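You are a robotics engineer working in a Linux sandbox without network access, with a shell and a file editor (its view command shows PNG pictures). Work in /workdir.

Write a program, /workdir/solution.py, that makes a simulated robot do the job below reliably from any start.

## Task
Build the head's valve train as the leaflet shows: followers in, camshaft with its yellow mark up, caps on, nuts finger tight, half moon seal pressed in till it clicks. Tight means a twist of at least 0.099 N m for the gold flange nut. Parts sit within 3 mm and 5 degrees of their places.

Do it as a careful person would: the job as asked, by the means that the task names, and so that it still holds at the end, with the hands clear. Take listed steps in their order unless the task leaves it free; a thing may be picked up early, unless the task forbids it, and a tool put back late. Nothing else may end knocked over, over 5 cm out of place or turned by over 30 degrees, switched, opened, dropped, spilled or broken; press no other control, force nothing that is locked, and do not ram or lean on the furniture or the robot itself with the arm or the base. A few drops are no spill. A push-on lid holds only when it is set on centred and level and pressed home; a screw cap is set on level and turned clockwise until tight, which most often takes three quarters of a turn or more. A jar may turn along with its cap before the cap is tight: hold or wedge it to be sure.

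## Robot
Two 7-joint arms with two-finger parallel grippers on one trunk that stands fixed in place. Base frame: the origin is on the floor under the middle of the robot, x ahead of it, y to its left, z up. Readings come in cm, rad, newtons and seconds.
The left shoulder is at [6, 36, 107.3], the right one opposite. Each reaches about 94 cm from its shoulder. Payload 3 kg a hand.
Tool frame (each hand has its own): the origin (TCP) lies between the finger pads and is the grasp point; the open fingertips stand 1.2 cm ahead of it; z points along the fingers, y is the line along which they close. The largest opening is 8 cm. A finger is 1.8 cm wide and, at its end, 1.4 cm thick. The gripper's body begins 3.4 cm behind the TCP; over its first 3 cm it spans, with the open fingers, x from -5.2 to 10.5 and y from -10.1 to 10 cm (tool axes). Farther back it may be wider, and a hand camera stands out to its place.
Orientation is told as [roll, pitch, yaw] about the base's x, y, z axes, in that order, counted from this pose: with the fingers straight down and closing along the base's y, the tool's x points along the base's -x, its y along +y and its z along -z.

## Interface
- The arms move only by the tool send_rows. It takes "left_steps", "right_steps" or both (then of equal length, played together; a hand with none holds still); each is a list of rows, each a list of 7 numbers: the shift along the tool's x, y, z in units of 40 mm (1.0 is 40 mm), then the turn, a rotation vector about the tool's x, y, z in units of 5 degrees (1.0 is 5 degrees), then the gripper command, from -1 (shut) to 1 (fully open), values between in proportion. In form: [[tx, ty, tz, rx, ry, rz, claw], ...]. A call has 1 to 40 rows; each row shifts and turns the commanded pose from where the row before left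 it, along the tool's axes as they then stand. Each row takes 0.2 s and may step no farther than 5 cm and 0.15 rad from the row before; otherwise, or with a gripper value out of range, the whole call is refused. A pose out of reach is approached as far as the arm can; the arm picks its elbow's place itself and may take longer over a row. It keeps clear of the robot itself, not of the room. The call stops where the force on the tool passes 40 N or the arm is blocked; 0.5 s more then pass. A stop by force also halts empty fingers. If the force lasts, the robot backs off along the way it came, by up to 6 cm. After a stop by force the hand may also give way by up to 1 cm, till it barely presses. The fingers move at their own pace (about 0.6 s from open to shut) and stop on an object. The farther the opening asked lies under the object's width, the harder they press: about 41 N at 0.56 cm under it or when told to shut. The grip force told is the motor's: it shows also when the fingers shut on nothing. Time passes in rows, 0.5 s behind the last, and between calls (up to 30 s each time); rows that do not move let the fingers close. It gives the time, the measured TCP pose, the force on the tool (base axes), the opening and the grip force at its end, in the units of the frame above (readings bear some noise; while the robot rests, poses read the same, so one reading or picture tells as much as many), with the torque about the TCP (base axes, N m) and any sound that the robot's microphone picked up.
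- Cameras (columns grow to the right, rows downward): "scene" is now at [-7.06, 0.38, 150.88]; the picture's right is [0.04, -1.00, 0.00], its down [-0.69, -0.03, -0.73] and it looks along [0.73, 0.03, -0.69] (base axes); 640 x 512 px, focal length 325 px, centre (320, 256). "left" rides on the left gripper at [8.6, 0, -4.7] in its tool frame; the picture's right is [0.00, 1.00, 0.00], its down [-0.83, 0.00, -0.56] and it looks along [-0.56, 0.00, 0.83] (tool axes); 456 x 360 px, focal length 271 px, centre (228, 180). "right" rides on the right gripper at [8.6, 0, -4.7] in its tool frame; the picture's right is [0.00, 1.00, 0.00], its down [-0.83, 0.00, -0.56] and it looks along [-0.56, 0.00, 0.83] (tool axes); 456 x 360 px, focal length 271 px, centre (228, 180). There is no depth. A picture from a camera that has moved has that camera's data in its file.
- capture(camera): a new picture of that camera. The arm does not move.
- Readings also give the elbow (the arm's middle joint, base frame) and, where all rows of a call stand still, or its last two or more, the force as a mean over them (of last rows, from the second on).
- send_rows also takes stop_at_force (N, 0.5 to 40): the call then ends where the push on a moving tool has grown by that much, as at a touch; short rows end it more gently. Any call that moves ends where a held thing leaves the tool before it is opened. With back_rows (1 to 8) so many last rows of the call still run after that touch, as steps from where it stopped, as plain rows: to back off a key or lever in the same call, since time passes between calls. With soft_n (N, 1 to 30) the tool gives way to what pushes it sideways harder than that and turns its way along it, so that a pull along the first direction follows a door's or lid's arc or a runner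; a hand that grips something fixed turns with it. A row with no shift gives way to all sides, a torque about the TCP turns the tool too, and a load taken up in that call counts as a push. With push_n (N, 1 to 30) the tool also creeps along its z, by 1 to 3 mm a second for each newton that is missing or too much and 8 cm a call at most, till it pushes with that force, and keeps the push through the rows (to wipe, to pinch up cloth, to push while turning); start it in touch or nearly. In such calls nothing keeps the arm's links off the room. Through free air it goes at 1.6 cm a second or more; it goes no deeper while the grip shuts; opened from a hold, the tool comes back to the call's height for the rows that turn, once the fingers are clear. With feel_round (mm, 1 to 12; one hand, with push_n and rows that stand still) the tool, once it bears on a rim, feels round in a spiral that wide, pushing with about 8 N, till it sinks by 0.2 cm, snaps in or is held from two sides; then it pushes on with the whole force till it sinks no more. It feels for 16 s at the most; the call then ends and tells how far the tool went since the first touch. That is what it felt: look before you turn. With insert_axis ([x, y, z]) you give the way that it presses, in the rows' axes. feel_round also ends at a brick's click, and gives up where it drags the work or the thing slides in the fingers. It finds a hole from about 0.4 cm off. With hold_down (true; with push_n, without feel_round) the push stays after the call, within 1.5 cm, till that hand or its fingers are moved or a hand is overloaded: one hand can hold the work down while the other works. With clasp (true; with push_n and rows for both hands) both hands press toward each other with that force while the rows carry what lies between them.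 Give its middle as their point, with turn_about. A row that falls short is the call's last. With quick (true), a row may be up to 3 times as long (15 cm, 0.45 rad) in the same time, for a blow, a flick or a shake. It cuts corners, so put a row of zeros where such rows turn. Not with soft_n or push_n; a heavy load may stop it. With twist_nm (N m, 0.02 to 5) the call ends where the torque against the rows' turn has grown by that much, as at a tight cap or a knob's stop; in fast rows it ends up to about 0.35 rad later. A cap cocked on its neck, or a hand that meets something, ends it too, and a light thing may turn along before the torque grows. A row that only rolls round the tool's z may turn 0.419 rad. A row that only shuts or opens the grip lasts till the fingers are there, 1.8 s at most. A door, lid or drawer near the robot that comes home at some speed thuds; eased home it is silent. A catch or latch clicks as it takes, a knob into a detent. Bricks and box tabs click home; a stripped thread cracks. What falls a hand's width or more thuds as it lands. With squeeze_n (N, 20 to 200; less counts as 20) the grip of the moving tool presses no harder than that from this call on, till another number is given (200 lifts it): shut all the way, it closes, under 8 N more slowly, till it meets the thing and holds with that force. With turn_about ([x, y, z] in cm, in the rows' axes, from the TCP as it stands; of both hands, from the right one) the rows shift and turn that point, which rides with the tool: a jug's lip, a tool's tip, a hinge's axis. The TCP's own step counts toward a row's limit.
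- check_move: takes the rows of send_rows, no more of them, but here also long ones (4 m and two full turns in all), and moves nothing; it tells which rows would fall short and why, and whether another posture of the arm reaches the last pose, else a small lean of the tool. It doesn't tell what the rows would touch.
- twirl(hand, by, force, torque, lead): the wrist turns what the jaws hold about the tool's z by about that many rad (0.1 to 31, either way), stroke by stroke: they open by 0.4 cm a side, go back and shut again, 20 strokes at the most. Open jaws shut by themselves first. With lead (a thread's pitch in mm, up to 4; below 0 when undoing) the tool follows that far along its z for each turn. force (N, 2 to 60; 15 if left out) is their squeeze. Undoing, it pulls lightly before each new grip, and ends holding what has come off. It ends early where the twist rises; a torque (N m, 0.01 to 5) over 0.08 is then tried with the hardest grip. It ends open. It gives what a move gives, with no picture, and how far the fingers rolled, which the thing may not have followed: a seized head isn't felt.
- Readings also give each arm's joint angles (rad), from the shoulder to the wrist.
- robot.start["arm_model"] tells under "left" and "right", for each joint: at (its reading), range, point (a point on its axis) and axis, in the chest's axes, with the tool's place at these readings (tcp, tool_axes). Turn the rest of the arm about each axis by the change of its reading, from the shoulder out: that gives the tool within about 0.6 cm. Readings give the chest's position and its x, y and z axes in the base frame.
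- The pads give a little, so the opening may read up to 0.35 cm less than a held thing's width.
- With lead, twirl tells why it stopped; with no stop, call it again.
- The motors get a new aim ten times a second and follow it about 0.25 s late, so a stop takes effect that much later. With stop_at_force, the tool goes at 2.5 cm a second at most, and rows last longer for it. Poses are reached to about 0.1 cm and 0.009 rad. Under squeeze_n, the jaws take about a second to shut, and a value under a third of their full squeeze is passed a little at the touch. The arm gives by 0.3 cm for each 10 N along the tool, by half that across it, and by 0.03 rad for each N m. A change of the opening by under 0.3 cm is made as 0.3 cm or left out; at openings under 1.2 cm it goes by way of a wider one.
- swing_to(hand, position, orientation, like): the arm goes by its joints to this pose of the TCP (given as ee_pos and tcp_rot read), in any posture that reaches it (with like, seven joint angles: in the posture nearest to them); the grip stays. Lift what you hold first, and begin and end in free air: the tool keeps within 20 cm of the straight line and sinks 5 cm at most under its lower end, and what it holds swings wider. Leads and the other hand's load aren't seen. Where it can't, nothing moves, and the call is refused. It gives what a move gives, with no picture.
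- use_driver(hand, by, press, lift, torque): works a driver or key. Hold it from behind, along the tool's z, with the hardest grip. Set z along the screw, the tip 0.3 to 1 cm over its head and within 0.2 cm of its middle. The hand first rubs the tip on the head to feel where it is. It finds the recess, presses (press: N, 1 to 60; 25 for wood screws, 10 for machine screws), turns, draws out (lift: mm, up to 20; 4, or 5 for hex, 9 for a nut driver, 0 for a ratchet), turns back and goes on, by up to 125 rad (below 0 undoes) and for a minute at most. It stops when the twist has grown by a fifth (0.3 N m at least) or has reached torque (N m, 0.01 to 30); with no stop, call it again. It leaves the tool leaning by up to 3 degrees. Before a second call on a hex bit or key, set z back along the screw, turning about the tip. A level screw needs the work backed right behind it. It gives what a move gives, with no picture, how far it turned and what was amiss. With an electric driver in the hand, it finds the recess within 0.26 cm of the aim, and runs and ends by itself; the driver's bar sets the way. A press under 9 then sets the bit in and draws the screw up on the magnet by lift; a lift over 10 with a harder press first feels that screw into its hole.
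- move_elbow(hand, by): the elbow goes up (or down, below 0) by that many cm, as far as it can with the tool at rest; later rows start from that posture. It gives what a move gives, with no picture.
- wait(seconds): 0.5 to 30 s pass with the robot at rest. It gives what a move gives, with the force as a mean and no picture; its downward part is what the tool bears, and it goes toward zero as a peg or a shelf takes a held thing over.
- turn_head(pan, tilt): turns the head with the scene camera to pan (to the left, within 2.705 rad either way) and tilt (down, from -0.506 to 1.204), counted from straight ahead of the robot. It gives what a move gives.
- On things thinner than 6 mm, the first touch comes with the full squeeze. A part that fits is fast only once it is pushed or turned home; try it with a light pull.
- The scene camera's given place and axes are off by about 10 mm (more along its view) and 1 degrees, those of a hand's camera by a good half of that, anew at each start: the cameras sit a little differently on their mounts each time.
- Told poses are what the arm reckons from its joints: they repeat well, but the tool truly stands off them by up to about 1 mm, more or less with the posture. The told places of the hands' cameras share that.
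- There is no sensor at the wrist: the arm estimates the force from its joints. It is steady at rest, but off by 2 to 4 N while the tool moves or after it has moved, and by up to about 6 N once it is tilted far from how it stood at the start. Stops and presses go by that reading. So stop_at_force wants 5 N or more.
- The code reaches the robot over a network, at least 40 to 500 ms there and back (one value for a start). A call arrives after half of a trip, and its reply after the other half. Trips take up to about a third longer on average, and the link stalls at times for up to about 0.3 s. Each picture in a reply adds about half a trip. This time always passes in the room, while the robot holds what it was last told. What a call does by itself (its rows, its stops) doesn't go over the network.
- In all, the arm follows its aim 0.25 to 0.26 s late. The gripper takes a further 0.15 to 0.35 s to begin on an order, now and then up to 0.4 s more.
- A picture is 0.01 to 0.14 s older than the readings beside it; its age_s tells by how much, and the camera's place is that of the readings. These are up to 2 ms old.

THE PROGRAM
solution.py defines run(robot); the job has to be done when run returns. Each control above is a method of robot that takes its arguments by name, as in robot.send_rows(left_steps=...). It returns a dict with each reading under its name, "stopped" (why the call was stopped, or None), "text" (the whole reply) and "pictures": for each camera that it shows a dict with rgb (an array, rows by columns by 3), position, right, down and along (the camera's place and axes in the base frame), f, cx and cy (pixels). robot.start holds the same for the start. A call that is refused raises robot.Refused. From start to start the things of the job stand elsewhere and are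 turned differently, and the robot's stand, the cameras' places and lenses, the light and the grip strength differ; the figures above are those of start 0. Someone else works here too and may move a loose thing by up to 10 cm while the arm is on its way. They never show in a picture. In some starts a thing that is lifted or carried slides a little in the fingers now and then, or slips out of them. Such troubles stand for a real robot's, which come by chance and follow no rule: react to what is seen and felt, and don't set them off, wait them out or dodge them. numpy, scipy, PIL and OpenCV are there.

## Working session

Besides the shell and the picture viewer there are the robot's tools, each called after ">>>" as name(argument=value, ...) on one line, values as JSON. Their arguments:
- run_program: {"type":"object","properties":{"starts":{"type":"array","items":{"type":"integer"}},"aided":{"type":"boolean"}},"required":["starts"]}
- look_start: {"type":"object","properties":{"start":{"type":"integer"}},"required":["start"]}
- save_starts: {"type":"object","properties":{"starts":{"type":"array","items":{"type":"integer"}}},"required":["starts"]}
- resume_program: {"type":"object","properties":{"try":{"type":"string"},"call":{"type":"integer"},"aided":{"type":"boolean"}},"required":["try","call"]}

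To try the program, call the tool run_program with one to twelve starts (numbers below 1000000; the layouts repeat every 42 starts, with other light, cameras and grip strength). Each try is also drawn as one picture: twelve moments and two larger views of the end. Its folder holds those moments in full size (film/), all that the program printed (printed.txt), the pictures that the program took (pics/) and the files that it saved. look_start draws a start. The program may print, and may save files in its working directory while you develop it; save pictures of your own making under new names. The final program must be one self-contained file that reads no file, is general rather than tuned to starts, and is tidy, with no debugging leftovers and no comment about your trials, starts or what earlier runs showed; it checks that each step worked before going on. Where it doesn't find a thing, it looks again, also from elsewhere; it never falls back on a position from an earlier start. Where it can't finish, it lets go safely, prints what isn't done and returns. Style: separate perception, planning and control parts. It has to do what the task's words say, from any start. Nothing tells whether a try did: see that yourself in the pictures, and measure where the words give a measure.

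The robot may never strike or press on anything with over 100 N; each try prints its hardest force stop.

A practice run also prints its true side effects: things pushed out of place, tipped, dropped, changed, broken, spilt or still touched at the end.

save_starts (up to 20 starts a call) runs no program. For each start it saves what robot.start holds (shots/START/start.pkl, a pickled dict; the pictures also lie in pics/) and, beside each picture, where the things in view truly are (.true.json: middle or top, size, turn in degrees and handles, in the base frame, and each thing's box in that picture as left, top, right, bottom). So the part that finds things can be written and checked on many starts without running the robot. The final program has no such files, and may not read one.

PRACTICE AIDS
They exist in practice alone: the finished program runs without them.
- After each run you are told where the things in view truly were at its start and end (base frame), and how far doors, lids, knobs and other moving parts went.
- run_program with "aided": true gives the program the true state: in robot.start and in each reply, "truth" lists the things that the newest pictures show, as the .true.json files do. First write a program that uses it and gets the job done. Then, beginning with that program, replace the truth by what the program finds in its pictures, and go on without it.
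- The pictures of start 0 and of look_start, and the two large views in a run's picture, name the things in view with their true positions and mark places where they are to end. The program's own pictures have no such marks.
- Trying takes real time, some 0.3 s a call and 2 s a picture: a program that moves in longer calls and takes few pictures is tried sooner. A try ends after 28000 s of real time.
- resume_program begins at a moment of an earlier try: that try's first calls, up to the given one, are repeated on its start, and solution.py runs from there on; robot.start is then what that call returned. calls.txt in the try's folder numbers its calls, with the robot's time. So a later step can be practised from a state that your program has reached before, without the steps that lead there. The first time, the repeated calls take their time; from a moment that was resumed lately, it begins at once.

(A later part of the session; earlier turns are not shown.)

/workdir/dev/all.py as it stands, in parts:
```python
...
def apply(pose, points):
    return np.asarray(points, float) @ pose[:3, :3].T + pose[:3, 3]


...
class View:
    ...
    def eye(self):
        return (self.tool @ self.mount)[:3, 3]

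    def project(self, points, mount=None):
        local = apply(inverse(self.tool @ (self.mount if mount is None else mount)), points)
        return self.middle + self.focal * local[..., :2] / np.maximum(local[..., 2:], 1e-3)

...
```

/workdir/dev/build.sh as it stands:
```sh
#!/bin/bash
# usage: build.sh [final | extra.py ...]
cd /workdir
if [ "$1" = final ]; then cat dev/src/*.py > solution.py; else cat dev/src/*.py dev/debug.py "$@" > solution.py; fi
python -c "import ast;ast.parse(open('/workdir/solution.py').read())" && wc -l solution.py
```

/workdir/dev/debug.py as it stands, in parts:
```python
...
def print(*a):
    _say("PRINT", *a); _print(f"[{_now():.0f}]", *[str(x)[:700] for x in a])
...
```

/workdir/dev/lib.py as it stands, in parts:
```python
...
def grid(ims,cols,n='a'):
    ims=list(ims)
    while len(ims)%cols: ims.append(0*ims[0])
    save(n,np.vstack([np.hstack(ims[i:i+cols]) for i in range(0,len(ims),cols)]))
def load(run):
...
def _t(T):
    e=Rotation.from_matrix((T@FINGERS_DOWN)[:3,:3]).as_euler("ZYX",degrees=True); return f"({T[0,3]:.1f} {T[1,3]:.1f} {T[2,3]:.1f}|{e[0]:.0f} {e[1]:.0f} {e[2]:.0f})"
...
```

```bash
cd /workdir; sed -n 330,730p dev/src/g_job.py
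```

```text
    def roll(self, pose, view):
        """How far the camshaft's mark is from the top; if it shows from no side, it is taken to be low down."""
        views = [view]
        while (roll := mark_angle(pose, views[-1])) is None:
            if len(views) == 3:
                return 135
            views.append(self.overlook(apply(pose, [0, SPROCKET_Y, 0]), 17, unlike=[each.eye for each in views]))
        return roll


class Hold:
    """A part in an arm's fingers, with its pose in the tool's frame."""

    def __init__(self, arm, part, pose):
        self.arm, self.part, self.pose = arm, part, pose
        self.sway = 8 if part.kind is CAMSHAFT else 1
        self.swing = 20 if part.kind is CAMSHAFT or not part.upright else 3
        self.looked, _ = self.seen(pose, arm.look(), 0.4, self.sway)

    def seen(self, guess, view, sink, turn):
        part = align(self.part.at(view.tool @ guess), [view], held_freedoms(view.tool, sink, turn))
        return inverse(view.tool) @ part.pose, agreement(part, view)

    def check(self):
        """Looks whether the part has slid in the fingers, allows for that and tells so; a long slide has to show clearly."""
        if self.arm.gap < 0.5:
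            raise Dropped(f"the {self.part.kind.name} is not in the fingers")
        view = self.arm.look()
        doubts = ((0.5, self.sway), (1.4, self.sway), (1.4, self.swing))
        poses, scores = map(np.array, zip(*(self.seen(self.looked, view, *doubt) for doubt in doubts)))
        looked = poses[np.argmax(scores * (1, 0.85, 0.7) * (scores > (0, 0.25, 0.25)))]
        slide = looked @ inverse(self.looked)
        centre = apply(self.pose, self.part.shape.centre)
        moves = np.linalg.norm(apply(slide, centre) - centre)
        turns = np.degrees(Rotation.from_matrix(slide[:3, :3]).magnitude())
        slid = moves > 0.15 or turns > (1 if self.part.kind is CAMSHAFT else 4)
        if slid:
            self.pose, self.looked = slide @ self.pose, looked
        return slid


class Job:
    """The steps of the leaflet, each made of moves that are checked as they go."""

    TRIES = 24

    def __init__(self, robot):
        self.bench = Bench(robot)
        self.arms = self.bench.arms
        self.part = None
        self.done = []

    def prepare(self):
        bench = self.bench
        bench.find_head()
        for arm in sorted(self.arms, key=lambda arm: arm.parked):
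            bench.calibrate(arm)
        with suppress(Trouble, Stuck):
            bench.find_camshaft()
        for kind in (FOLLOWER, NUT, CAP):
            bench.search(kind)
        for *point, distance in ((0, -7, FLOOR_Z, 22), (0, 7, FLOOR_Z, 22), (-15, -1, BENCH_Z + 1, 27), (-17, 17, BENCH_Z, 27)):
            with suppress(Trouble):
                bench.survey(point, distance)

    def plan(self, parts, goal):
        """The small part that gets to the goal most easily, and its next leg."""
        bench, kind = self.bench, parts[0].kind
        upright = [part for part in parts if part.upright]
        options = [(part, plan_direct(self.arms, bench.relief(part), part, goal)) for part in upright]
        if upright and not any(leg and leg.cost < 4 for _, leg in options):
            spots = bench.spots(kind)
            options += [(part, plan_relay(self.arms, bench.relief(part), part, goal, spots)) for part in upright]
        if not any(leg for _, leg in options):
            spots = bench.spots(kind, rough=True)
            options = [(part, plan_rescue(self.arms, bench.relief(part), part, spots)) for part in parts]
        options = [(part, leg) for part, leg in options if leg]
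        if not options:
            self.part = parts[0]
            raise Lost(f"no way to bring the {kind.name} to its place")
        return min(options, key=lambda option: option[1].cost + (0 if option[1].last else 1))

    def grasp(self, part, leg):
        """Closes the fingers on a part; returns its pose in the tool's frame."""
        arm = leg.arm
        arm.opening = leg.grip.opening
        near = leg.take @ shift(z=-2.8) if part.kind is CAMSHAFT else shift(z=1.4) @ leg.take
        self.bench.bring(arm, shift(z=2.1) @ near)
        arm.go(near)
        if arm.touch(leg.take, 9, 0.4) and arm.pose[2, 3] > leg.take[2, 3] + leg.grip.leeway:
            arm.shunned.append(leg.take)
            arm.go(near)
            arm.rise(2)
            raise Lost(f"something is in the way at the {part.kind.name}")
        arm.close(FITS[part.kind].squeeze)
        if not leg.grasps(arm.gap):
            arm.shunned.append(leg.take)
            self.let_go(arm, part)
            raise Lost(f"the fingers did not get the {part.kind.name} properly")
        off = (inverse(leg.take) @ arm.pose)[:3, 3]
        return shift(-off[0], 0, -off[2]) @ inverse(leg.grip.pose)

    def let_go(self, arm, part):
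        arm.open_to(arm.gap + OPEN_TO_LEAVE + 0.1)
        if part.kind is CAMSHAFT:
            arm.go(arm.aim @ shift(z=-2), 1.0)
        arm.rise(4.5)

    def carry(self, hold, place, above):
        """Brings a held part over a place; returns the tool's pose for leaving it there."""
        arm = hold.arm
        if hold.part.kind is CAMSHAFT:
            self.bench.bring(arm, within_reach(arm, shift(z=above + 6) @ place @ inverse(hold.pose)), hold)
            hold.check()
            arm.go(within_reach(arm, shift(z=above + 5.5) @ place @ inverse(hold.pose)))
            arm.touch(shift(z=above + 0.5) @ place @ inverse(hold.pose), 12, 0.5)
        else:
            self.bench.bring(arm, shift(z=above) @ place @ inverse(hold.pose), hold)
        slid = hold.check()
        leave = place @ inverse(hold.pose)
        if slid and np.isinf(strain(arm, self.bench.relief(hold.part), shift(z=0.8) @ leave[None], arm.gap, REACH + 1)[0]):
            raise Trouble(f"the {hold.part.kind.name} has turned too far in the fingers")
        arm.go(shift(z=above - 0.4) @ leave)
        return leave

    def set_down(self, hold, place):
        """Lowers a held part onto whatever is under this place, and lets go."""
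        arm = hold.arm
        leave = self.carry(hold, place, 2.2)
        if not arm.touch(shift(z=-2) @ leave, 6):
            raise Trouble(f"nothing bears the {hold.part.kind.name} there")
        hold.part.pose = arm.pose @ hold.pose
        if hold.part.kind is FOLLOWER and hold.part.upright and arm.pose[2, 3] > leave[2, 3] + 0.2:
            arm.feel_in(3)
            hold.part.pose = arm.pose @ hold.pose
        self.let_go(arm, hold.part)

    def insert(self, hold, place):
        """Lowers a held part into its seat, feeling for the way in if it meets a rim, and lets go."""
        arm, part = hold.arm, hold.part
        fit, relief = FITS[part.kind], self.bench.relief(part)
        for width_mm in (3, 4, 5):
            leave = self.carry(hold, place, fit.meets - fit.let_go + 1.0)
            lower = np.array([shift(z=-depth) @ leave for depth in np.arange(0, fit.let_go - fit.rests + 0.26, 0.05)])
            roomy = np.isfinite(strain(arm, relief, lower, arm.gap + OPEN_TO_LEAVE, REACH + 0.4))
            arm.touch(lower[max(0, np.cumprod(roomy).sum() - 1)], 12 if part.kind is CAMSHAFT else 6)
            seated, inside = leave[2, 3] - fit.let_go, fit.inside
            if arm.pose[2, 3] - seated > inside:
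                rim = min(arm.pose[2, 3] - seated, fit.meets + 0.3)
                inside = max(inside, rim - (fit.meets - fit.inside) - 0.1)
                if arm.feel_in(width_mm) and part.kind is NUT:
                    inside = max(inside, fit.meets)
            if arm.pose[2, 3] - seated < inside:
                part.pose = shift(z=fit.rests - fit.let_go) @ place
                self.let_go(arm, part)
                return
        raise Trouble(f"the {part.kind.name} does not go in")

    def put_back(self, hold, take):
        """Frees the hand of a part that cannot be left where it was meant to go, in the pose in which it took it."""
        for _ in range(2):
            try:
                place = take @ hold.pose
                return self.set_down(hold, shift(*hold.part.centre - hold.part.at(place).centre) @ place)
            except Lost:
                raise
            except Trouble as trouble:
                print(trouble)
        hold.arm.touch(shift(z=BENCH_Z - hold.arm.aim[2, 3]) @ hold.arm.aim, 6, 0.5)
        self.let_go(hold.arm, hold.part)
        raise Dropped(f"the {hold.part.kind.name} was set down on the way")

    def move(self, part, leg):
        """Takes a part along one leg; if it cannot be left at the end, it is put back."""
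        held = self.grasp(part, leg)
        self.bench.taken.append(part.at(part.pose))
        part.cradled = False
        hold = Hold(leg.arm, part, held)
        try:
            leg.arm.go(shift(z=1.6) @ leg.arm.aim, 0.6)
            (self.insert if leg.last else self.set_down)(hold, leg.leave @ inverse(leg.grip.pose))
        except Lost:
            raise
        except Trouble:
            leg.arm.shunned.append(leg.leave)
            self.put_back(hold, leg.take)
            raise

    def feel_seat(self, part):
        """Presses lightly on a part that was let go, and feels whether it has gone down into its seat."""
        top = apply(part.pose, [0, 0, part.shape.height])
        arm, flush = plan_press(self.arms, self.bench.relief(part), [top], range(0, 360, 30))
        above = FITS[part.kind].meets + 1.4
        arm.close(20)
        self.bench.bring(arm, shift(z=above + 0.5) @ flush)
        height = arm.press(flush, (above, -0.7), 7)
        if height < -0.4:
            raise Lost(f"the {part.kind.name} is not in its seat")
        if height > 0.25:
            part.pose, part.seat = shift(z=height) @ part.pose, None
            raise Trouble(f"the {part.kind.name} has not gone down into its seat")

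    def roll_back(self, camshaft, roll):
        """Takes back some of the camshaft's roll where it lies, by its sprocket."""
        leg = plan_roll(self.arms, self.bench.relief(camshaft), camshaft, roll)
        if leg is None:
            raise Trouble("no arm can roll the camshaft")
        self.grasp(camshaft, leg)
        try:
            leg.arm.follow(about_axis(camshaft.pose, leg.take, leg.leave))
        finally:
            self.let_go(leg.arm, camshaft)

    def true_up(self, camshaft):
        """Rolls the camshaft in its bearings till its mark is up; if it is too far round, it has to come out again."""
        camshaft.pose = np.eye(4)
        for _ in range(6):
            view = self.bench.overlook(np.array([0, SPROCKET_Y + 3, 0]), 17)
            seen = align(camshaft, [view], loose_freedoms(0.3, 0.3, 0.5))
            if agreement(seen, view) < 0.6 * LIKENESS[CAMSHAFT] or np.linalg.norm(seen.pose[:3, 3]) > 0.35:
                raise Lost("the camshaft does not lie in its bearings")
            roll = self.bench.roll(seen.pose, view)
            if abs(roll) < 2:
                return
            if abs(roll) > 2 * MOST_ROLL and not camshaft.fitted:
                camshaft.seat = None
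                break
            self.roll_back(camshaft, roll)
        raise Trouble("the camshaft's mark is not up")

    def run_down(self, nut):
        """Grips a nut on its stud by its flats, and winds it down till it is tight.

        If the fingers meet its corners, it stands otherwise than was thought, and the next grip is turned.
        """
        strokes = plan_strokes(self.arms, self.bench.relief(nut), nut.seat[:3, 3], LOWEST_TIPS)
        arm, yaw = strokes.arm, strokes.first - (strokes.first - yaw_of(nut.pose)) % 60
        tool = nut_tool(nut.seat[:3, 3], tips_at(nut), yaw, strokes.pitch)
        arm.opening = NUT_OPENING
        self.bench.bring(arm, shift(z=2) @ tool)
        try:
            arm.go(shift(z=1) @ tool)
            if arm.touch(tool, 9):
                raise Trouble("the fingers do not get round the nut")
            arm.close(FITS[NUT].squeeze)
            if not 1.1 < arm.gap < 1.34:
                nut.pose = nut.pose @ spin(z=25)
                raise (Lost if arm.gap < 1.0 else Trouble)("the fingers did not get the nut by its flats")
            self.wind(nut, strokes, yaw)
        finally:
            arm.open_to(NUT_OPENING)
            arm.rise(3)
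        if nut.over_seat > 0.26:
            raise Trouble("the nut jams before it is down")

    def wind(self, nut, strokes, yaw):
        """Turns a gripped nut clockwise, stroke by stroke, till the fingers slip over its corners twice running."""
        def turning(start, end, tips):
            count = int(np.ceil(abs(end - start) / (7.5 if strokes.pitch else 20) - 1e-6))
            return [nut_tool(nut.seat[:3, 3], tips, yaw, strokes.pitch) for yaw in np.linspace(start, end, count + 1)]

        arm, last = strokes.arm, strokes.first - strokes.sweep
        flats, slips, back = arm.gap, 0, []
        while slips < 2:
            if nut.over_seat < -0.45:
                raise Trouble("the nut turns and turns without getting tight")
            pressed = tips_at(nut) - (0.12 if nut.over_seat > 0.51 else 0.03)
            halfway, gaps = max(last, yaw - 30), []
            for steps in (back + turning(yaw, halfway, pressed), turning(halfway, last, pressed)[1:] + turning(last, last, pressed)):
                if arm.play(steps) or arm.gap < 1.0 or arm.off_aim():
                    raise Trouble("the fingers lost the nut")
                gaps.append(arm.gap)
            slips = slips + 1 if max(gaps) > flats + 0.06 else 0
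            if not slips:
                nut.pose = nut.pose @ shift(z=NUT_LEAD * (last - yaw) / 360) @ spin(z=last - yaw)
            yaw = strokes.first
            back = [NUT_OPENING] + turning(last, yaw, pressed)[1:] + turning(yaw, yaw, tips_at(nut)) * 2 + [0.0]

    def press_home(self, seal):
        """Presses the seal with the shut fingertips, harder each time, till it clicks."""
        for force, step in ((30, 0.1), (40, 0.2), (40, 0.35), (40, 0.5), (40, 0.5)):
            arm, flush = plan_press(self.arms, self.bench.relief(), [(0, NOTCH_Y + 0.7, 0)], (0, 180))
            arm.close(20)
            self.bench.bring(arm, shift(z=2.5) @ flush)
            if arm.press(flush, (1.5, -4.5), force, step) < -0.7:
                raise Lost("the seal is not in its notch")
            if any(each.heard_click for each in self.arms):
                arm.rise(4)
                return
        raise Stuck("the seal does not click")

    def candidates(self, kind):
        """The loose parts that may be taken next: first any that has fallen over or lies in the head."""
        bench = self.bench
        for look in (lambda: bench.search(kind), lambda: bench.recover(kind, np.zeros(3)), None):
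            parts = [part for part in bench.loose(kind) if part.seat is None]
            if parts:
                return [part for part in parts if part.in_head or not part.upright] or parts
            if look:
                bench.patience = 5
                look()
        raise Stuck(f"no {kind.name} is to be seen")

    def fetch(self, kind, seat):
        """Takes the handiest part of a kind one leg nearer to a seat."""
        bench, goal = self.bench, shift(z=FITS[kind].let_go) @ seat
        self.part, leg = self.plan(self.candidates(kind), goal)
        if not leg.topples:
            bench.measure(self.part, leg)
            _, leg = self.plan([self.part], goal)
        self.move(self.part, leg)
        if leg.last:
            self.part.seat = seat
        elif leg.topples:
            bench.parts.remove(self.part)
            bench.recover(kind, self.part.centre, [self.part.centre])

    def fetch_camshaft(self, kind, seat):
        """Lays the camshaft in its bearings if its mark is about up; if not, it goes on its rest and is rolled there."""
        bench = self.bench
        if bench.missing(kind):
            return bench.find_camshaft()
        self.part = camshaft = next(part for part in bench.parts if part.kind is kind)
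        for _ in range(10):
            roll = bench.measure_camshaft(camshaft)
            if abs(roll) < MOST_ROLL or not bench.on_rest(camshaft):
                break
            self.roll_back(camshaft, roll)
        relief = bench.relief(camshaft)
        if abs(roll) < MOST_ROLL and (leg := plan_direct(self.arms, relief, camshaft, seat)):
            self.move(camshaft, leg)
            camshaft.seat = seat
        elif bench.rest is not None and (leg := plan_to_rest(self.arms, relief, camshaft, bench.rest)):
            self.move(camshaft, leg)
            bench.parts.remove(camshaft)
        else:
            raise Stuck("no way to bring the camshaft to its place")

    def fit(self, kind, seat):
        """Gets some part of a kind into a seat for good, whatever happens to it on the way."""
        bench = self.bench
        fetch = self.fetch_camshaft if kind is CAMSHAFT else self.fetch
        settle = {CAMSHAFT: self.true_up, NUT: self.run_down, SEAL: self.press_home}.get(kind, self.feel_seat)
        bench.patience = 1
        for arm in self.arms:
            arm.heard_click = False
        for _ in range(self.TRIES):
            try:
                self.part = next((part for part in bench.parts if part.seat is seat), None)
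                if self.part is None:
                    fetch(kind, seat)
                else:
                    settle(self.part)
                    self.part.fitted = True
                    return
            except Lost as trouble:
                print(trouble)
                bench.parts.remove(self.part)
                if not isinstance(trouble, Dropped):
                    bench.mistaken.append(self.part)
                if kind is not CAMSHAFT:
                    bench.recover(kind, bench.working_arm.pose[:3, 3], [self.part.centre])
            except Trouble as trouble:
                print(trouble)
        raise Stuck(f"gave up on a {kind.name}")

    def build(self):
        self.prepare()
        for kind, fit in FITS.items():
            for seat in fit.seats:
                self.fit(kind, seat)
                self.done.append(kind)
            if kind is CAP:
                self.fit(CAMSHAFT, FITS[CAMSHAFT].seats[0])

    def withdraw(self):
        for arm in self.arms:
            with suppress(Trouble):
                self.bench.park(arm)


def run(robot):
    job = Job(robot)
    try:
        job.build()
    except (Stuck, Trouble) as trouble:
        print("stopped:", trouble)
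    job.withdraw()
    for kind, fit in FITS.items():
        if job.done.count(kind) < len(fit.seats):
            print(f"not done: {len(fit.seats) - job.done.count(kind)} x {kind.name}")
```

```bash
cd /workdir; cat dev/lib.py; cat dev/lanemap.py; cat dev/ed.py; cat dev/resume.py; cat dev/lg.sh
```

```text
import sys,glob,pickle,json,os
_src=''.join(open(f).read() for f in sorted(glob.glob('/workdir/dev/src/*.py')))
exec(compile(_src,'/workdir/dev/all.py','exec'))
open('/workdir/dev/all.py','w').write(_src)
np.set_printoptions(precision=3,suppress=True,linewidth=170)
def save(n,im): cv2.imwrite(f"/workdir/view/{n}.png",np.clip(np.ascontiguousarray(im[...,::-1]),0,255).astype(np.uint8) if im.ndim==3 else im)
def camview(p):
    T=np.eye(4); T[:3,:3]=Rotation.from_matrix(np.stack([p['right'],p['down'],p['along']],1)).as_matrix(); T[:3,3]=p['position']
    return View(p,T,np.eye(4),99)
def overlay(shape,pose,view,size=340,g=.7,text='',draw=True,pad=1.25):
    rows=shape.seen_from(apply(inverse(pose),view.eye)); uv=view.project(apply(pose,rows[:,0]))
    c=(uv.min(0)+uv.max(0))/2; h=min(240,(uv.max(0)-uv.min(0)).max()/2*pad+4); k=size/2/h
    M=np.array([[k,0,size/2-k*c[0]],[0,k,size/2-k*c[1]]])
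    im=cv2.warpAffine(view.rgb,M,(size,size),flags=cv2.INTER_CUBIC); im=(255*(np.clip(im,0,255)/255)**g).astype(np.uint8)
    if draw:
        for u in uv*k+M[:,2]: cv2.circle(im,(int(round(u[0])),int(round(u[1]))),1 if size>250 else 0,(255,0,0),-1)
    cv2.putText(im,text,(3,14),0,.45,(0,255,0),1); return im
def grid(ims,cols,n='a'):
    ims=list(ims)
    while len(ims)%cols: ims.append(0*ims[0])
    save(n,np.vstack([np.hstack(ims[i:i+cols]) for i in range(0,len(ims),cols)]))
def load(run):
    import glob as _g
    d=sorted(_g.glob(f'/workdir/runs/{run:03d}_*'))[0] if isinstance(run,int) else '/workdir/runs/'+run
    L=pickle.load(open(d+'/log.pkl','rb')); L['dir']=d
    class _V:
        def __init__(s): s.c={}
        def __len__(s): return len(L['views'])
        def __getitem__(s,i):
            if i not in s.c:
                r=dict(L['views'][i])
                if 'rgb' not in r: r['rgb']=cv2.imread(f'{d}/v{i}.png')[...,::-1]
                v=View(r,r['tool'],r['mount'],r['gap']); v.rec=r; v.number=i; s.c[i]=v
            return s.c[i]
    L['V']=_V()
    return L
KINDS={k.name:k for k in (FOLLOWER,CAMSHAFT,CAP,NUT,SEAL)}
def tri(*obs):
    A=np.zeros((3,3)); b=np.zeros(3); rays=[]
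    for v,u,w in obs:
        d=(v.tool@v.mount)[:3,:3]@np.r_[(np.array([u,w])-v.middle)/v.focal,1]; d/=np.linalg.norm(d); P=np.eye(3)-np.outer(d,d); A+=P; b+=P@v.eye; rays.append((P,v.eye))
    x=np.linalg.solve(A,b); return x.round(2),[round(float(np.linalg.norm(P@(x-e))),2) for P,e in rays]
def restore(run,snap):
    L=load(run); S=L['snaps'][snap]; s=int(run.split('start')[1])%42
    class R: start=pickle.load(open(f'/workdir/shots/{s}/start.pkl','rb'))
    job=Job(R()); b=job.bench; un=lambda l:[Part(KINDS[n],p,cradled=c,fitted=f,seat=None if not k or k[0] is None else FITS[KINDS[n]].seats[k[0]]) for n,p,c,f,*k in l]
    b.parts,b.taken,b.rest=un(S['parts']),un(S['taken']),S['rest']; b.surveys=[(job.arms[L['V'][i].rec['side']=='right'],L['V'][i]) for i in S['surveys'] if i is not None]
    for a,d in zip(job.arms,S['arms']): a.__dict__.update(d)
    return job,L
def _t(T):
    e=Rotation.from_matrix((T@FINGERS_DOWN)[:3,:3]).as_euler("ZYX",degrees=True); return f"({T[0,3]:.1f} {T[1,3]:.1f} {T[2,3]:.1f}|{e[0]:.0f} {e[1]:.0f} {e[2]:.0f})"
def spotmap(V,relief):
    s=bare_spots(V,relief); im=np.zeros((361,361,3))
    for v in V:
        c,p,sh=v.plan(np.array([0,0,BENCH_Z]),45,4); im[sh]=c[sh]
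    im=255*(im/255)**.7
    k=np.round((s[:,:2]+45)*4).astype(int); im[k[:,1],k[:,0]]=im[k[:,1],k[:,0]]*.5+[0,120,0]; return im
job,L=restore('045_start115',17); b=job.bench
def lanemap(rests=(-16.8,-15.0)):
  for rx in rests:
    b.rest=shift(rx,0,REST_Z); relief=b.relief(); rng=np.random.default_rng(0); print('rest',rx,' columns y=-18..18 step 3;  nut | seal (of 4 poses)')
    tot=np.zeros(2)
    for x in (-7.5,-8.3,-9,-10,-11,-12):
        s=''
        for j,kind in enumerate((NUT,SEAL)):
            for y in range(-18,19,3):
                n=0
                for tilt in ((0,180,90,90) if kind is NUT else (0,180,90,90)):
                    p=Part(kind,spin(x=tilt)).resting(x,y,BENCH_Z,rng.uniform(0,360))
                    n+=any(next(pinches(a,relief,p),None) is not None for a in job.arms)
                s+=str(n) if n else '.'; tot[j]+=n
            s+=' | '
        print('%5.1f'%x,s,flush=True)
    print(tot/6/13/4)
import re
def sub(f,a,b):
    import glob
    p=glob.glob('/workdir/dev/src/'+f+'*')[0]; s=open(p).read(); assert s.count(a)==1,(f,s.count(a),a); open(p,'w').write(s.replace(a,b))
def redef(f,name,new,indent=0):
    """replace def/class `name` (at given indent) by new text"""
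    import glob
    p=glob.glob('/workdir/dev/src/'+f+'*')[0]; L=open(p).read().split('\n'); pad=' '*indent
    idx=[i for i,l in enumerate(L) if re.match(pad+r'(def|class) '+name+r'\b',l)]; assert len(idx)==1,(name,idx)
    i=idx[0]; j=i+1
    while j<len(L) and (not L[j].strip() or L[j].startswith(pad+' ')): j+=1
    while not L[j-1].strip(): j-=1
    while L[i-1].startswith(pad+'@'): i-=1
    if new: L[i:j]=new.strip('\n').split('\n')
    else:
        while j<len(L) and not L[j].strip(): j+=1
        del L[i:j]
    open(p,'w').write('\n'.join(L))
"""python dev/resume.py RUN SNAP count [extra.py..] -> builds solution.py that goes on from that snapshot's knowledge"""
exec(open('/workdir/dev/lib.py').read())
import base64,subprocess
L=load(sys.argv[1]); S=dict(L['snaps'][int(sys.argv[2])]); count=int(sys.argv[3])
S['views']=[dict({k:L['views'][i][k] for k in ('f','cx','cy','tool','mount','gap','side')},png=base64.b64encode(open(f"{L['dir']}/v{i}.png",'rb').read()).decode()) for i in S['surveys'] if i is not None]
open('/workdir/dev/x_resume.py','w').write(f'''
import base64 as _b64, json as _js
_S = _js.loads({json.dumps(S,default=lambda a:a.tolist())!r})
_K = {{k.name: k for k in FITS}}
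def _build(self):
    b = self.bench; un = lambda l: [Part(_K[n], np.array(p), cradled=c, fitted=f, seat=None if k is None else FITS[_K[n]].seats[k]) for n, p, c, f, k in l]
    b.parts, b.taken, b.rest = un(_S["parts"]), un(_S["taken"]), np.array(_S["rest"])
    self.done = [_K[n] for n in _S["done"]]
    for a, d in zip(self.arms, _S["arms"]):
        a.origin, a.mount, a.parked = np.array(d["origin"]), np.array(d["mount"]), False
        a.aim, a.opening = a.pose, max(a.gap, 0.0)
    for v in _S["views"]:
        v["rgb"] = cv2.imdecode(np.frombuffer(_b64.b64decode(v["png"]), np.uint8), 1)[..., ::-1]
        b.surveys.append((self.arms[v["side"] == "right"], View(v, np.array(v["tool"]), np.array(v["mount"]), v["gap"])))
    if "_first" in globals(): _first(self)
    for kind, seat in [(k, s) for k, f in FITS.items() for s in f.seats][len(self.done):][:{count}]:
        self.fit(kind, seat); self.done.append(kind)
Job.build = _build
''')
subprocess.run(['/workdir/dev/build.sh','dev/x_resume.py']+sys.argv[4:]); print('snapshot at call',S['call'],S['kind'])
#!/bin/bash
# lg.sh RUN t0 t1 [width]
awk -v a=$2 -v b=$3 '{s=$0; gsub(/[\[\]]/," ",s); split(s,f," "); if (f[1]+0>=a && f[1]+0<=b) print}' /workdir/runs/$1/log.txt | sed 's/  */ /g; s/ q .*//; s/; the commanded pose.*//; s/ cpu .*//; s/follower/F/g; s/camshaft/CS/g; s/\(\.[0-9]\)[0-9]\+\([ |)]\)/\1\2/g; s/-0\.0\([ )]\)/0\1/g; s/\([ (]\)0\.0\([ )]\)/\10\2/g' | grep -v -e '> grasp' -e 'newcomers' | cut -c1-${4:-190}
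```

```bash
cd /workdir; cat dev/debug.py; ls shots/0 shots/0/pics; python - <<'E'
import json
d=json.load(open('shots/0/pics/'+[f for f in __import__('os').listdir('shots/0/pics') if 'scene' in f and 'true' in f][0]))
print(json.dumps(d)[:5000])
E
```

```text
# ---- DEV WRAPPER (not part of the final file) ----
import pickle as _pk, time as _tm, traceback as _tb
np.set_printoptions(precision=2, suppress=True, linewidth=200)
_LOG = []
_STATE = {"job": None, "ctx": []}
def _now():
    j = _STATE["job"]
    return j.arms[0].readings.get("time", 0) if j else 0
def _say(*a):
    _print(f"[{_now():7.1f}]", "  " * len(_STATE["ctx"]), *a, flush=True, file=_FILE)
_print, _FILE = print, open("log.txt", "w")
def print(*a):
    _say("PRINT", *a); _print(f"[{_now():.0f}]", *[str(x)[:700] for x in a])
def _p(T):
    e = Rotation.from_matrix(T[:3, :3]).as_euler("ZYX", degrees=True)
    return f"({T[0,3]:.2f} {T[1,3]:.2f} {T[2,3]:.2f} | {e[0]:.1f} {e[1]:.1f} {e[2]:.1f})"
def _t(T):
    return _p(T @ FINGERS_DOWN)
def _fmt(a):
    if isinstance(a, Part): return f"{a.kind.name}{_p(a.pose)}"
    if isinstance(a, Kind): return a.name
    if isinstance(a, Arm): return a.side
    if isinstance(a, Leg): return f"Leg[{a.arm.side} take{_t(a.take)} leave{_t(a.leave)} last={a.last} w={a.grip.width} cost={a.cost:.2f}]"
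    if isinstance(a, Hold): return "hold" + _p(a.pose)
    if isinstance(a, str): return a[:20].replace("\n", " ")
    if isinstance(a, View): return f"view{getattr(a,'number','?')}"
    if isinstance(a, np.ndarray) and a.shape == (4, 4): return _p(a)
    if isinstance(a, (list, tuple)): return "[" + ", ".join(_fmt(x) for x in a) + "]"
    if isinstance(a, (float, np.floating)): return f"{a:.3f}"
    return str(a)[:120]
def _trace(cls, name, args=True, result=True):
    f = getattr(cls, name)
    def g(self, *a, **k):
        _say(">", name, " ".join(_fmt(x) for x in a) if args and name not in ("plan", "grasp", "seen") else "") if name not in ("plan", "seen") else None
        _STATE["ctx"].append(name); c = _tm.process_time()
        try:
            r = f(self, *a, **k)
        finally:
            _STATE["ctx"].pop()
        if result and r is not None: _say("<", name, _fmt(r), f"cpu {_tm.process_time()-c:.1f}")
        return r
    setattr(cls, name, g)
_TRUE = {"cam follower": "follower", "new camshaft": "camshaft", "cam cap": "cap", "gold flange nut": "nut", "half moon seal": "seal"}
def _look(self):
    reply = self.robot.capture(camera=self.side)
    pic = reply["pictures"][self.side]
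    v = View(pic, self.pose, self.mount, self.gap); v.number = len(_LOG); v.truth = reply.get("truth")
    j = _STATE["job"]
    cv2.imwrite(f"v{len(_LOG)}.png", np.ascontiguousarray(pic["rgb"][..., ::-1]))
    _LOG.append(dict(f=pic["f"], cx=pic["cx"], cy=pic["cy"], tool=self.pose, mount=self.mount, origin=self.origin,
                     side=self.side, truth=reply.get("truth"), ctx=list(_STATE["ctx"]), time=_now(), gap=self.gap,
                     parts=[(p.kind.name, p.pose.copy(), p.fitted) for p in j.bench.parts], rest=j.bench.rest))
    near = ""
    if v.truth:
        tcp = (self.origin @ self.pose)[:3, 3]
        ts = [t for t in v.truth if t["name"] in _TRUE]
        if ts:
            t = min(ts, key=lambda t: np.linalg.norm(t["centre"] - tcp))
            if np.linalg.norm(t["centre"] - tcp) < 12:
                near = f"true {_TRUE[t['name']]} head {apply(inverse(self.origin), t['centre'])} tool {apply(inverse(self.origin @ self.pose), t['centre'])} yaw {t.get('yaw')} tilt {t.get('tilt')}"
    _say(f"look {v.number} {self.side} {_t(self.pose)}", near, "q", np.round(self.readings[self.side + "_joint angles"], 1) if not near else "")
    return v
Arm.look = _look
def _link5(self):
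    m = self.robot.start["arm_model"][self.side]; J = [dict(point=p, axis=a, at=t) for p, a, t in zip(m["point"], m["axis"], m["at"])]
    q = self.readings[self.side + "_joint angles"]; T = np.eye(4)
    for j, a in list(zip(J, q))[:5]:
        p = np.array(j["point"], float); T = T @ shift(*p) @ spin(*np.degrees(a - j["at"]) * np.array(j["axis"])) @ shift(*-p)
    w = apply(T, J[5]["point"]); ax = T[:3, :3] @ np.array(J[5]["axis"]) * np.sign(J[5]["axis"][1]) * -self.sign
    C = inverse(self.origin) @ shift(*self.readings["chest position"])
    return apply(C, w), C[:3, :3] @ ax
def _rack(self):
    w, ax = _link5(self)
    pts = apply(inverse(RACK_POSE), [w + k * ax for k in (0, 4, 8)])
    d = np.linalg.norm(np.maximum(np.c_[-1 - pts[:, 0], -1 - pts[:, 1], pts[:, 2] - 16.5], 0), axis=1).min() - 5.5
    if d < 3 and not np.allclose(self.origin, np.eye(4)): _say("RACK", self.side, f"{d:.1f}", "wrist", w, "model", wrist_at(self, self.pose), "left", ax)
_play = Arm.play
def _play2(self, steps, **o):
    _STATE["calls"] = _STATE.get("calls", 0) + (len(steps) + 39) // 40
    try:
        r = _play(self, steps, **o)
    finally:
        R = self.readings; s = self.side
        snd = [l for l in R.get("text", "").split("\n") if any(w in l.lower() for w in ("sound", "hear", "click", "snap", "thud", "crack", "microphone"))]
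        _rack(self)
        q = R[s + "_joint angles"]; odd = bool(self.contorted)
        if odd != _STATE.get("odd" + s, False): _STATE["odd" + s] = odd; _say("POSTURE", s, "odd" if odd else "fine", q, _t(self.pose))
        if not R["stopped"] and "push_n" not in o and self.off_aim(): _say("OFF AIM", _t(self.aim), _t(self.pose), R[s + "_joint angles"], R[s + "_ft_force"])
        if o or R["stopped"] or snd or VERBOSE or _STATE["ctx"][-1:] == ["run_down"]:
            _say(f"#{_STATE['calls'] + len(_LOG)}", s, len(steps), {k: v for k, v in o.items() if k != "insert_axis"}, _t(self.pose), "gap", self.gap, "F", R[s + "_ft_force"], *(["T", R[s + "_ft_torque"]] if _STATE["ctx"][-1:] == ["run_down"] else []), "|", (R["stopped"] or "").replace("the force on the tool changed by as much as was asked", "TOUCH").replace("stopped in ", "")[:150], snd or "")
    return r
Arm.play = _play2
VERBOSE = False
_swing = Arm.swing_home
def _swing2(self):
    q = self.readings[self.side + "_joint angles"]; _STATE["calls"] = _STATE.get("calls", 0) + 1
    _swing(self); _say("SWING", self.side, q, "->", self.readings[self.side + "_joint angles"], self.readings["stopped"])
Arm.swing_home = _swing2
for _c, _ns in [(Bench, "find_camshaft find_head calibrate survey search measure measure_camshaft recover inspect newcomers roll"), (Hold, "seen"), (Arm, "press"), (Job, "plan grasp set_down insert feel_seat true_up roll_back move run_down press_home fit put_back")]:
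    for _n in _ns.split():
        if hasattr(_c, _n): _trace(_c, _n)
_likeness = likeness
def likeness(part, views):
    r = _likeness(part, views)
    if (r > 0.7 * LIKENESS[part.kind] or _STATE["ctx"][-1:] in (["measure"], ["measure_camshaft"])) and not _STATE.get("quiet"):
        _say("likeness", _fmt(part), _fmt(views), f"{r:.2f}")
    return r
_clearest = clearest
def clearest(parts, views):
    _STATE["quiet"] = True
    try: return _clearest(parts, views)
    finally: _STATE["quiet"] = False
_mark = mark_angle
def mark_angle(pose, view):
    r = _mark(pose, view)
    if _STATE["ctx"][-1:] == ["true_up"]: _say("mark", _p(pose), r)
    return r
_solve = Calibration.solve
def _solve2(self):
    _solve(self); _say("calib", len(self.sightings), [len(s[1]) for s in self.sightings], "head", _p(self.head), "mount", _p(inverse(CAMERA_MOUNT) @ self.mount), f"misfit {self.misfit:.3f}")
Calibration.solve = _solve2
_SNAPS = []
_fit = Job.fit
def _pack(p): return (p.kind.name, p.pose.copy(), p.cradled, p.fitted, None if p.seat is None else [s is p.seat for s in FITS[p.kind].seats].index(True))
def _fit2(self, kind, seat):
    b = self.bench; call = _STATE.get("calls", 0) + len(_LOG)
    _SNAPS.append(dict(call=call, kind=kind.name, done=[k.name for k in self.done], parts=[_pack(p) for p in b.parts], taken=[_pack(p) for p in b.taken], rest=b.rest,
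                       surveys=[getattr(v, "number", None) for _, v in b.surveys], arms=[dict(origin=a.origin, mount=a.mount, aim=a.aim, opening=a.opening, parked=a.parked) for a in self.arms]))
    _say("SNAP", len(_SNAPS) - 1, "call", call)
    return _fit(self, kind, seat)
Job.fit = _fit2
_init = Job.__init__
def _init2(self, robot):
    _init(self, robot); _STATE["job"] = self
Job.__init__ = _init2
_run = run
def run(robot):
    try:
        _run(robot)
    except Exception:
        print(_tb.format_exc())
    finally:
        j = _STATE["job"]
        _pk.dump(dict(snaps=_SNAPS, views=_LOG, origins=[a.origin for a in j.arms], mounts=[a.mount for a in j.arms],
                      parts=[(p.kind.name, p.pose, p.fitted) for p in j.bench.parts], rest=j.bench.rest), open("log.pkl", "wb"))
        _say("END cpu", _tm.process_time())
_lift = Arm.lift_elbow
def _lift2(self):
    w0 = _link5(self)[0]; p0 = self.pose; _STATE["calls"] = _STATE.get("calls", 0) + 1
    _lift(self); _say("ELBOW", w0, "->", _link5(self)[0], "tool moved", (self.pose - p0)[:3, 3], self.readings["stopped"])
Arm.lift_elbow = _lift2
_spotc = spot_camshaft
def spot_camshaft(views, near=None):
    r = _spotc(views, near)
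    true = [(apply(inverse(_LOG[v.number]["origin"]), t["centre"]), t.get("yaw"), t.get("tilt")) for v in views for t in v.truth or [] if t["name"] == "new camshaft"]
    _say("SPOT", _fmt(views), None if r is None else (_p(r.pose), apply(r.pose, [0, -1.4, 0])), "TRUE", true[:1])
    return r
_spotr = spot_rest
def spot_rest(views, relief):
    r = _spotr(views, relief); _say("REST", None if r is None else _p(r)); return r
shots/0:
pics
start.pkl

shots/0/pics:
000_left.json
000_left.png
000_left.true.json
000_right.json
000_right.png
000_right.true.json
000_scene.json
000_scene.png
000_scene.true.json
{"time_s": 0.0, "things": [{"name": "cam follower", "centre": [65.1, 27.5, 74.3], "size": [3.0, 3.0, 2.6], "yaw": -95.0, "tilt": 0, "foot_top_z": [73.0, 75.6], "box": [243, 270, 253, 282]}, {"name": "cam follower", "centre": [64.6, 21.3, 74.3], "size": [3.0, 3.0, 2.6], "yaw": -95.0, "tilt": 0, "foot_top_z": [73.0, 75.6], "box": [261, 272, 272, 283]}, {"name": "cam follower", "centre": [71.1, 26.9, 74.3], "size": [3.0, 3.0, 2.6], "yaw": -95.0, "tilt": 0, "foot_top_z": [73.0, 75.6], "box": [248, 258, 258, 269]}, {"name": "cam follower", "centre": [70.5, 20.8, 74.3], "size": [3.0, 3.0, 2.6], "yaw": -95.0, "tilt": 0, "foot_top_z": [73.0, 75.6], "box": [266, 259, 276, 270]}, {"name": "cam follower", "centre": [77.1, 26.4, 74.3], "size": [3.0, 3.0, 2.6], "yaw": -95.0, "tilt": 0, "foot_top_z": [73.0, 75.6], "box": [253, 246, 262, 257]}, {"name": "cam follower", "centre": [76.5, 20.2, 74.3], "size": [3.0, 3.0, 2.6], "yaw": -95.0, "tilt": 0, "foot_top_z": [73.0, 75.6], "box": [270, 247, 279, 258]}, {"name": "new camshaft", "centre": [64.5, -1.0, 76.2], "size": [30.8, 6.7, 6.7], "yaw": -90.0, "tilt": 0, "foot_top_z": [72.8, 79.5], "box": [287, 263, 387, 286]}, {"name": "cam cap", "centre":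 [70.5, -27.6, 73.8], "size": [1.6, 6.8, 2.1], "yaw": -2.0, "tilt": 0, "foot_top_z": [72.8, 74.9], "box": [404, 263, 427, 271]}, {"name": "cam cap", "centre": [75.1, -27.8, 73.8], "size": [1.6, 6.8, 2.1], "yaw": -2.0, "tilt": 0, "foot_top_z": [72.8, 74.9], "box": [403, 253, 424, 261]}, {"name": "cam cap", "centre": [79.7, -27.9, 73.8], "size": [1.6, 6.8, 2.1], "yaw": -2.0, "tilt": 0, "foot_top_z": [72.8, 74.9], "box": [401, 244, 422, 252]}, {"name": "gold flange nut", "centre": [61.4, -22.9, 73.3], "size": [1.3, 1.5, 1.1], "yaw": -92.0, "tilt": 0, "foot_top_z": [72.8, 73.9]}, {"name": "gold flange nut", "centre": [61.3, -27.4, 73.3], "size": [1.3, 1.5, 1.1], "yaw": -92.0, "tilt": 0, "foot_top_z": [72.8, 73.9]}, {"name": "gold flange nut", "centre": [61.2, -31.9, 73.3], "size": [1.3, 1.5, 1.1], "yaw": -92.0, "tilt": 0, "foot_top_z": [72.8, 73.9]}, {"name": "gold flange nut", "centre": [66.0, -23.0, 73.3], "size": [1.3, 1.5, 1.1], "yaw": -92.0, "tilt": 0, "foot_top_z": [72.8, 73.9]}, {"name": "gold flange nut", "centre": [65.9, -27.5, 73.3], "size": [1.3, 1.5, 1.1], "yaw": -92.0, "tilt": 0, "foot_top_z": [72.8, 73.9]}, {"name": "gold flange nut", "centre": [65.8, -32.0, 73.3], "size": [1.3, 1.5, 1.1], "yaw": -92.0, "tilt": 0, "foot_top_z": [72.8, 73.9]}]}
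```

```bash
cd /workdir; cat > /tmp/a.py <<'E'
exec(open('dev/lib.py').read())
L=load('045_start115'); V=L['V']
for i in range(138,152):
    r=L['views'][i]; print(i,r['side'],r['ctx'][-1],_t(r['tool']),V[i].eye.round(1))
print(L['rest'])
ims=[cv2.resize((255*(V[i].rgb/255)**.7),None,fx=1.5,fy=1.5,interpolation=cv2.INTER_CUBIC) for i in (141,142,143,144)]
grid(ims,2)
E
python - < /tmp/a.py
```

```text
138 right inspect (-21.2 -1.8 -1.7|150 5 -0) [-13.7  -6.2   3.7]
139 left inspect (-25.3 -6.9 -5.0|-150 42 -0) [-22.1  -5.1   3.1]
140 right recover (-20.2 8.2 5.8|120 42 -0) [-18.4   5.   15.3]
141 left inspect (-16.9 -9.0 -5.0|-150 42 0) [-13.8  -7.2   3.1]
142 left inspect (-12.9 -6.6 -1.7|-150 5 0) [-6.3 -2.7  2.7]
143 left inspect (-17.0 -8.9 -5.1|-150 42 -0) [-13.8  -7.1   3. ]
144 left inspect (-13.3 -5.3 -1.6|180 5 0) [-5.6 -5.3  2.7]
145 right inspect (-14.7 2.0 -1.3|120 42 0) [-12.9  -1.2   8.2]
146 left inspect (-16.2 -10.0 -6.3|-150 42 -0) [-13.1  -8.2   1.8]
147 left inspect (-14.1 -8.9 -3.8|-150 20 0) [-8.6 -5.7  2.4]
148 left inspect (-11.0 -7.1 1.0|-150 5 0) [-4.3 -3.2  5.3]
149 left inspect (-16.2 -10.1 -6.1|-150 42 -0) [-13.1  -8.4   2. ]
150 left inspect (-11.1 -5.8 1.0|150 5 0) [-4.3 -9.7  5.3]
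151 left inspect (-16.3 -10.1 -6.1|-150 42 -0) [-13.2  -8.4   2. ]
[[  0.999   0.053   0.    -16.846]
 [ -0.053   0.999  -0.003  -0.035]
 [ -0.      0.003   1.     -7.891]
 [  0.      0.      0.      1.   ]]
```

View /workdir/view/a.png

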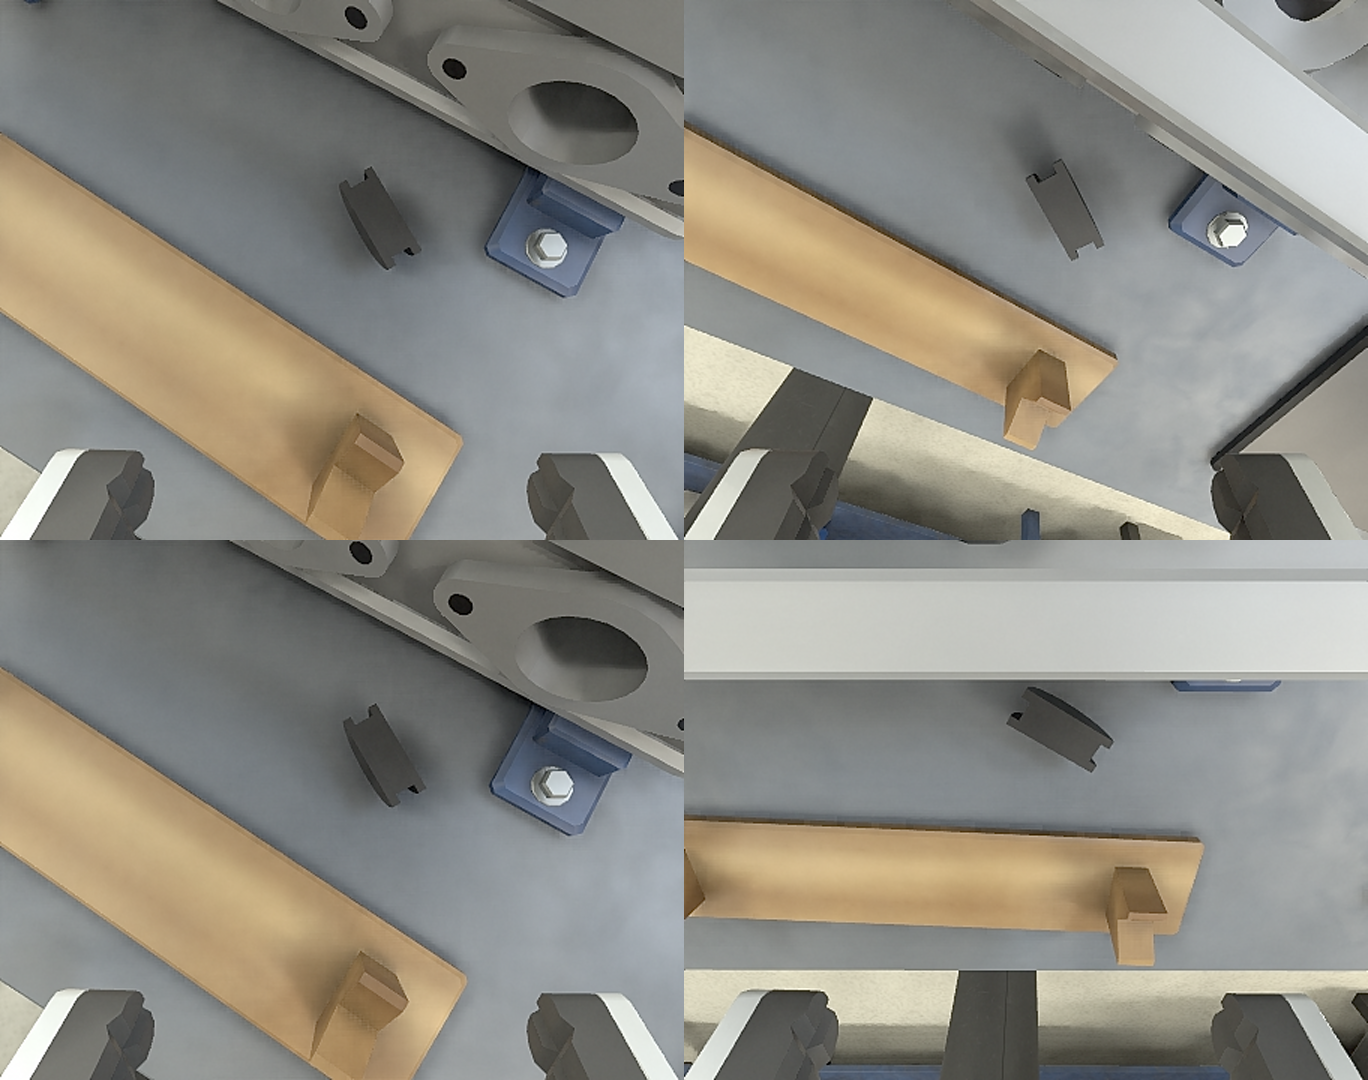

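```bash
cd /workdir; cat > /tmp/a.py <<'E'
exec(open('dev/lib.py').read())
L=load('045_start115'); V=L['V']; rest=L['rest']
def zoom(v,c,h=45,k=5):
    u=v.project(np.array(c,float)); x0,y0=np.round(u).astype(int)-h
    M=np.array([[k,0,-k*x0],[0,k,-k*y0]],float)
    im=cv2.warpAffine(255*(v.rgb/255)**.8,M,(2*h*k,2*h*k),flags=cv2.INTER_CUBIC).clip(0,255).astype(np.uint8).copy()
    cv2.putText(im,f"v{v.number} o=({x0},{y0})",(3,14),0,.5,(255,0,0),1); return im
c=apply(rest,[0,-9.6,-1.5])
ims=[zoom(V[i],c) for i in (141,142,144)]+[zoom(V[i],(-7.3,-11.6,-11),50,4.5 and 5)[:450,:450] for i in (141,146,145)]
grid(ims,3)
E
python - < /tmp/a.py
```

```text
(no output)
```

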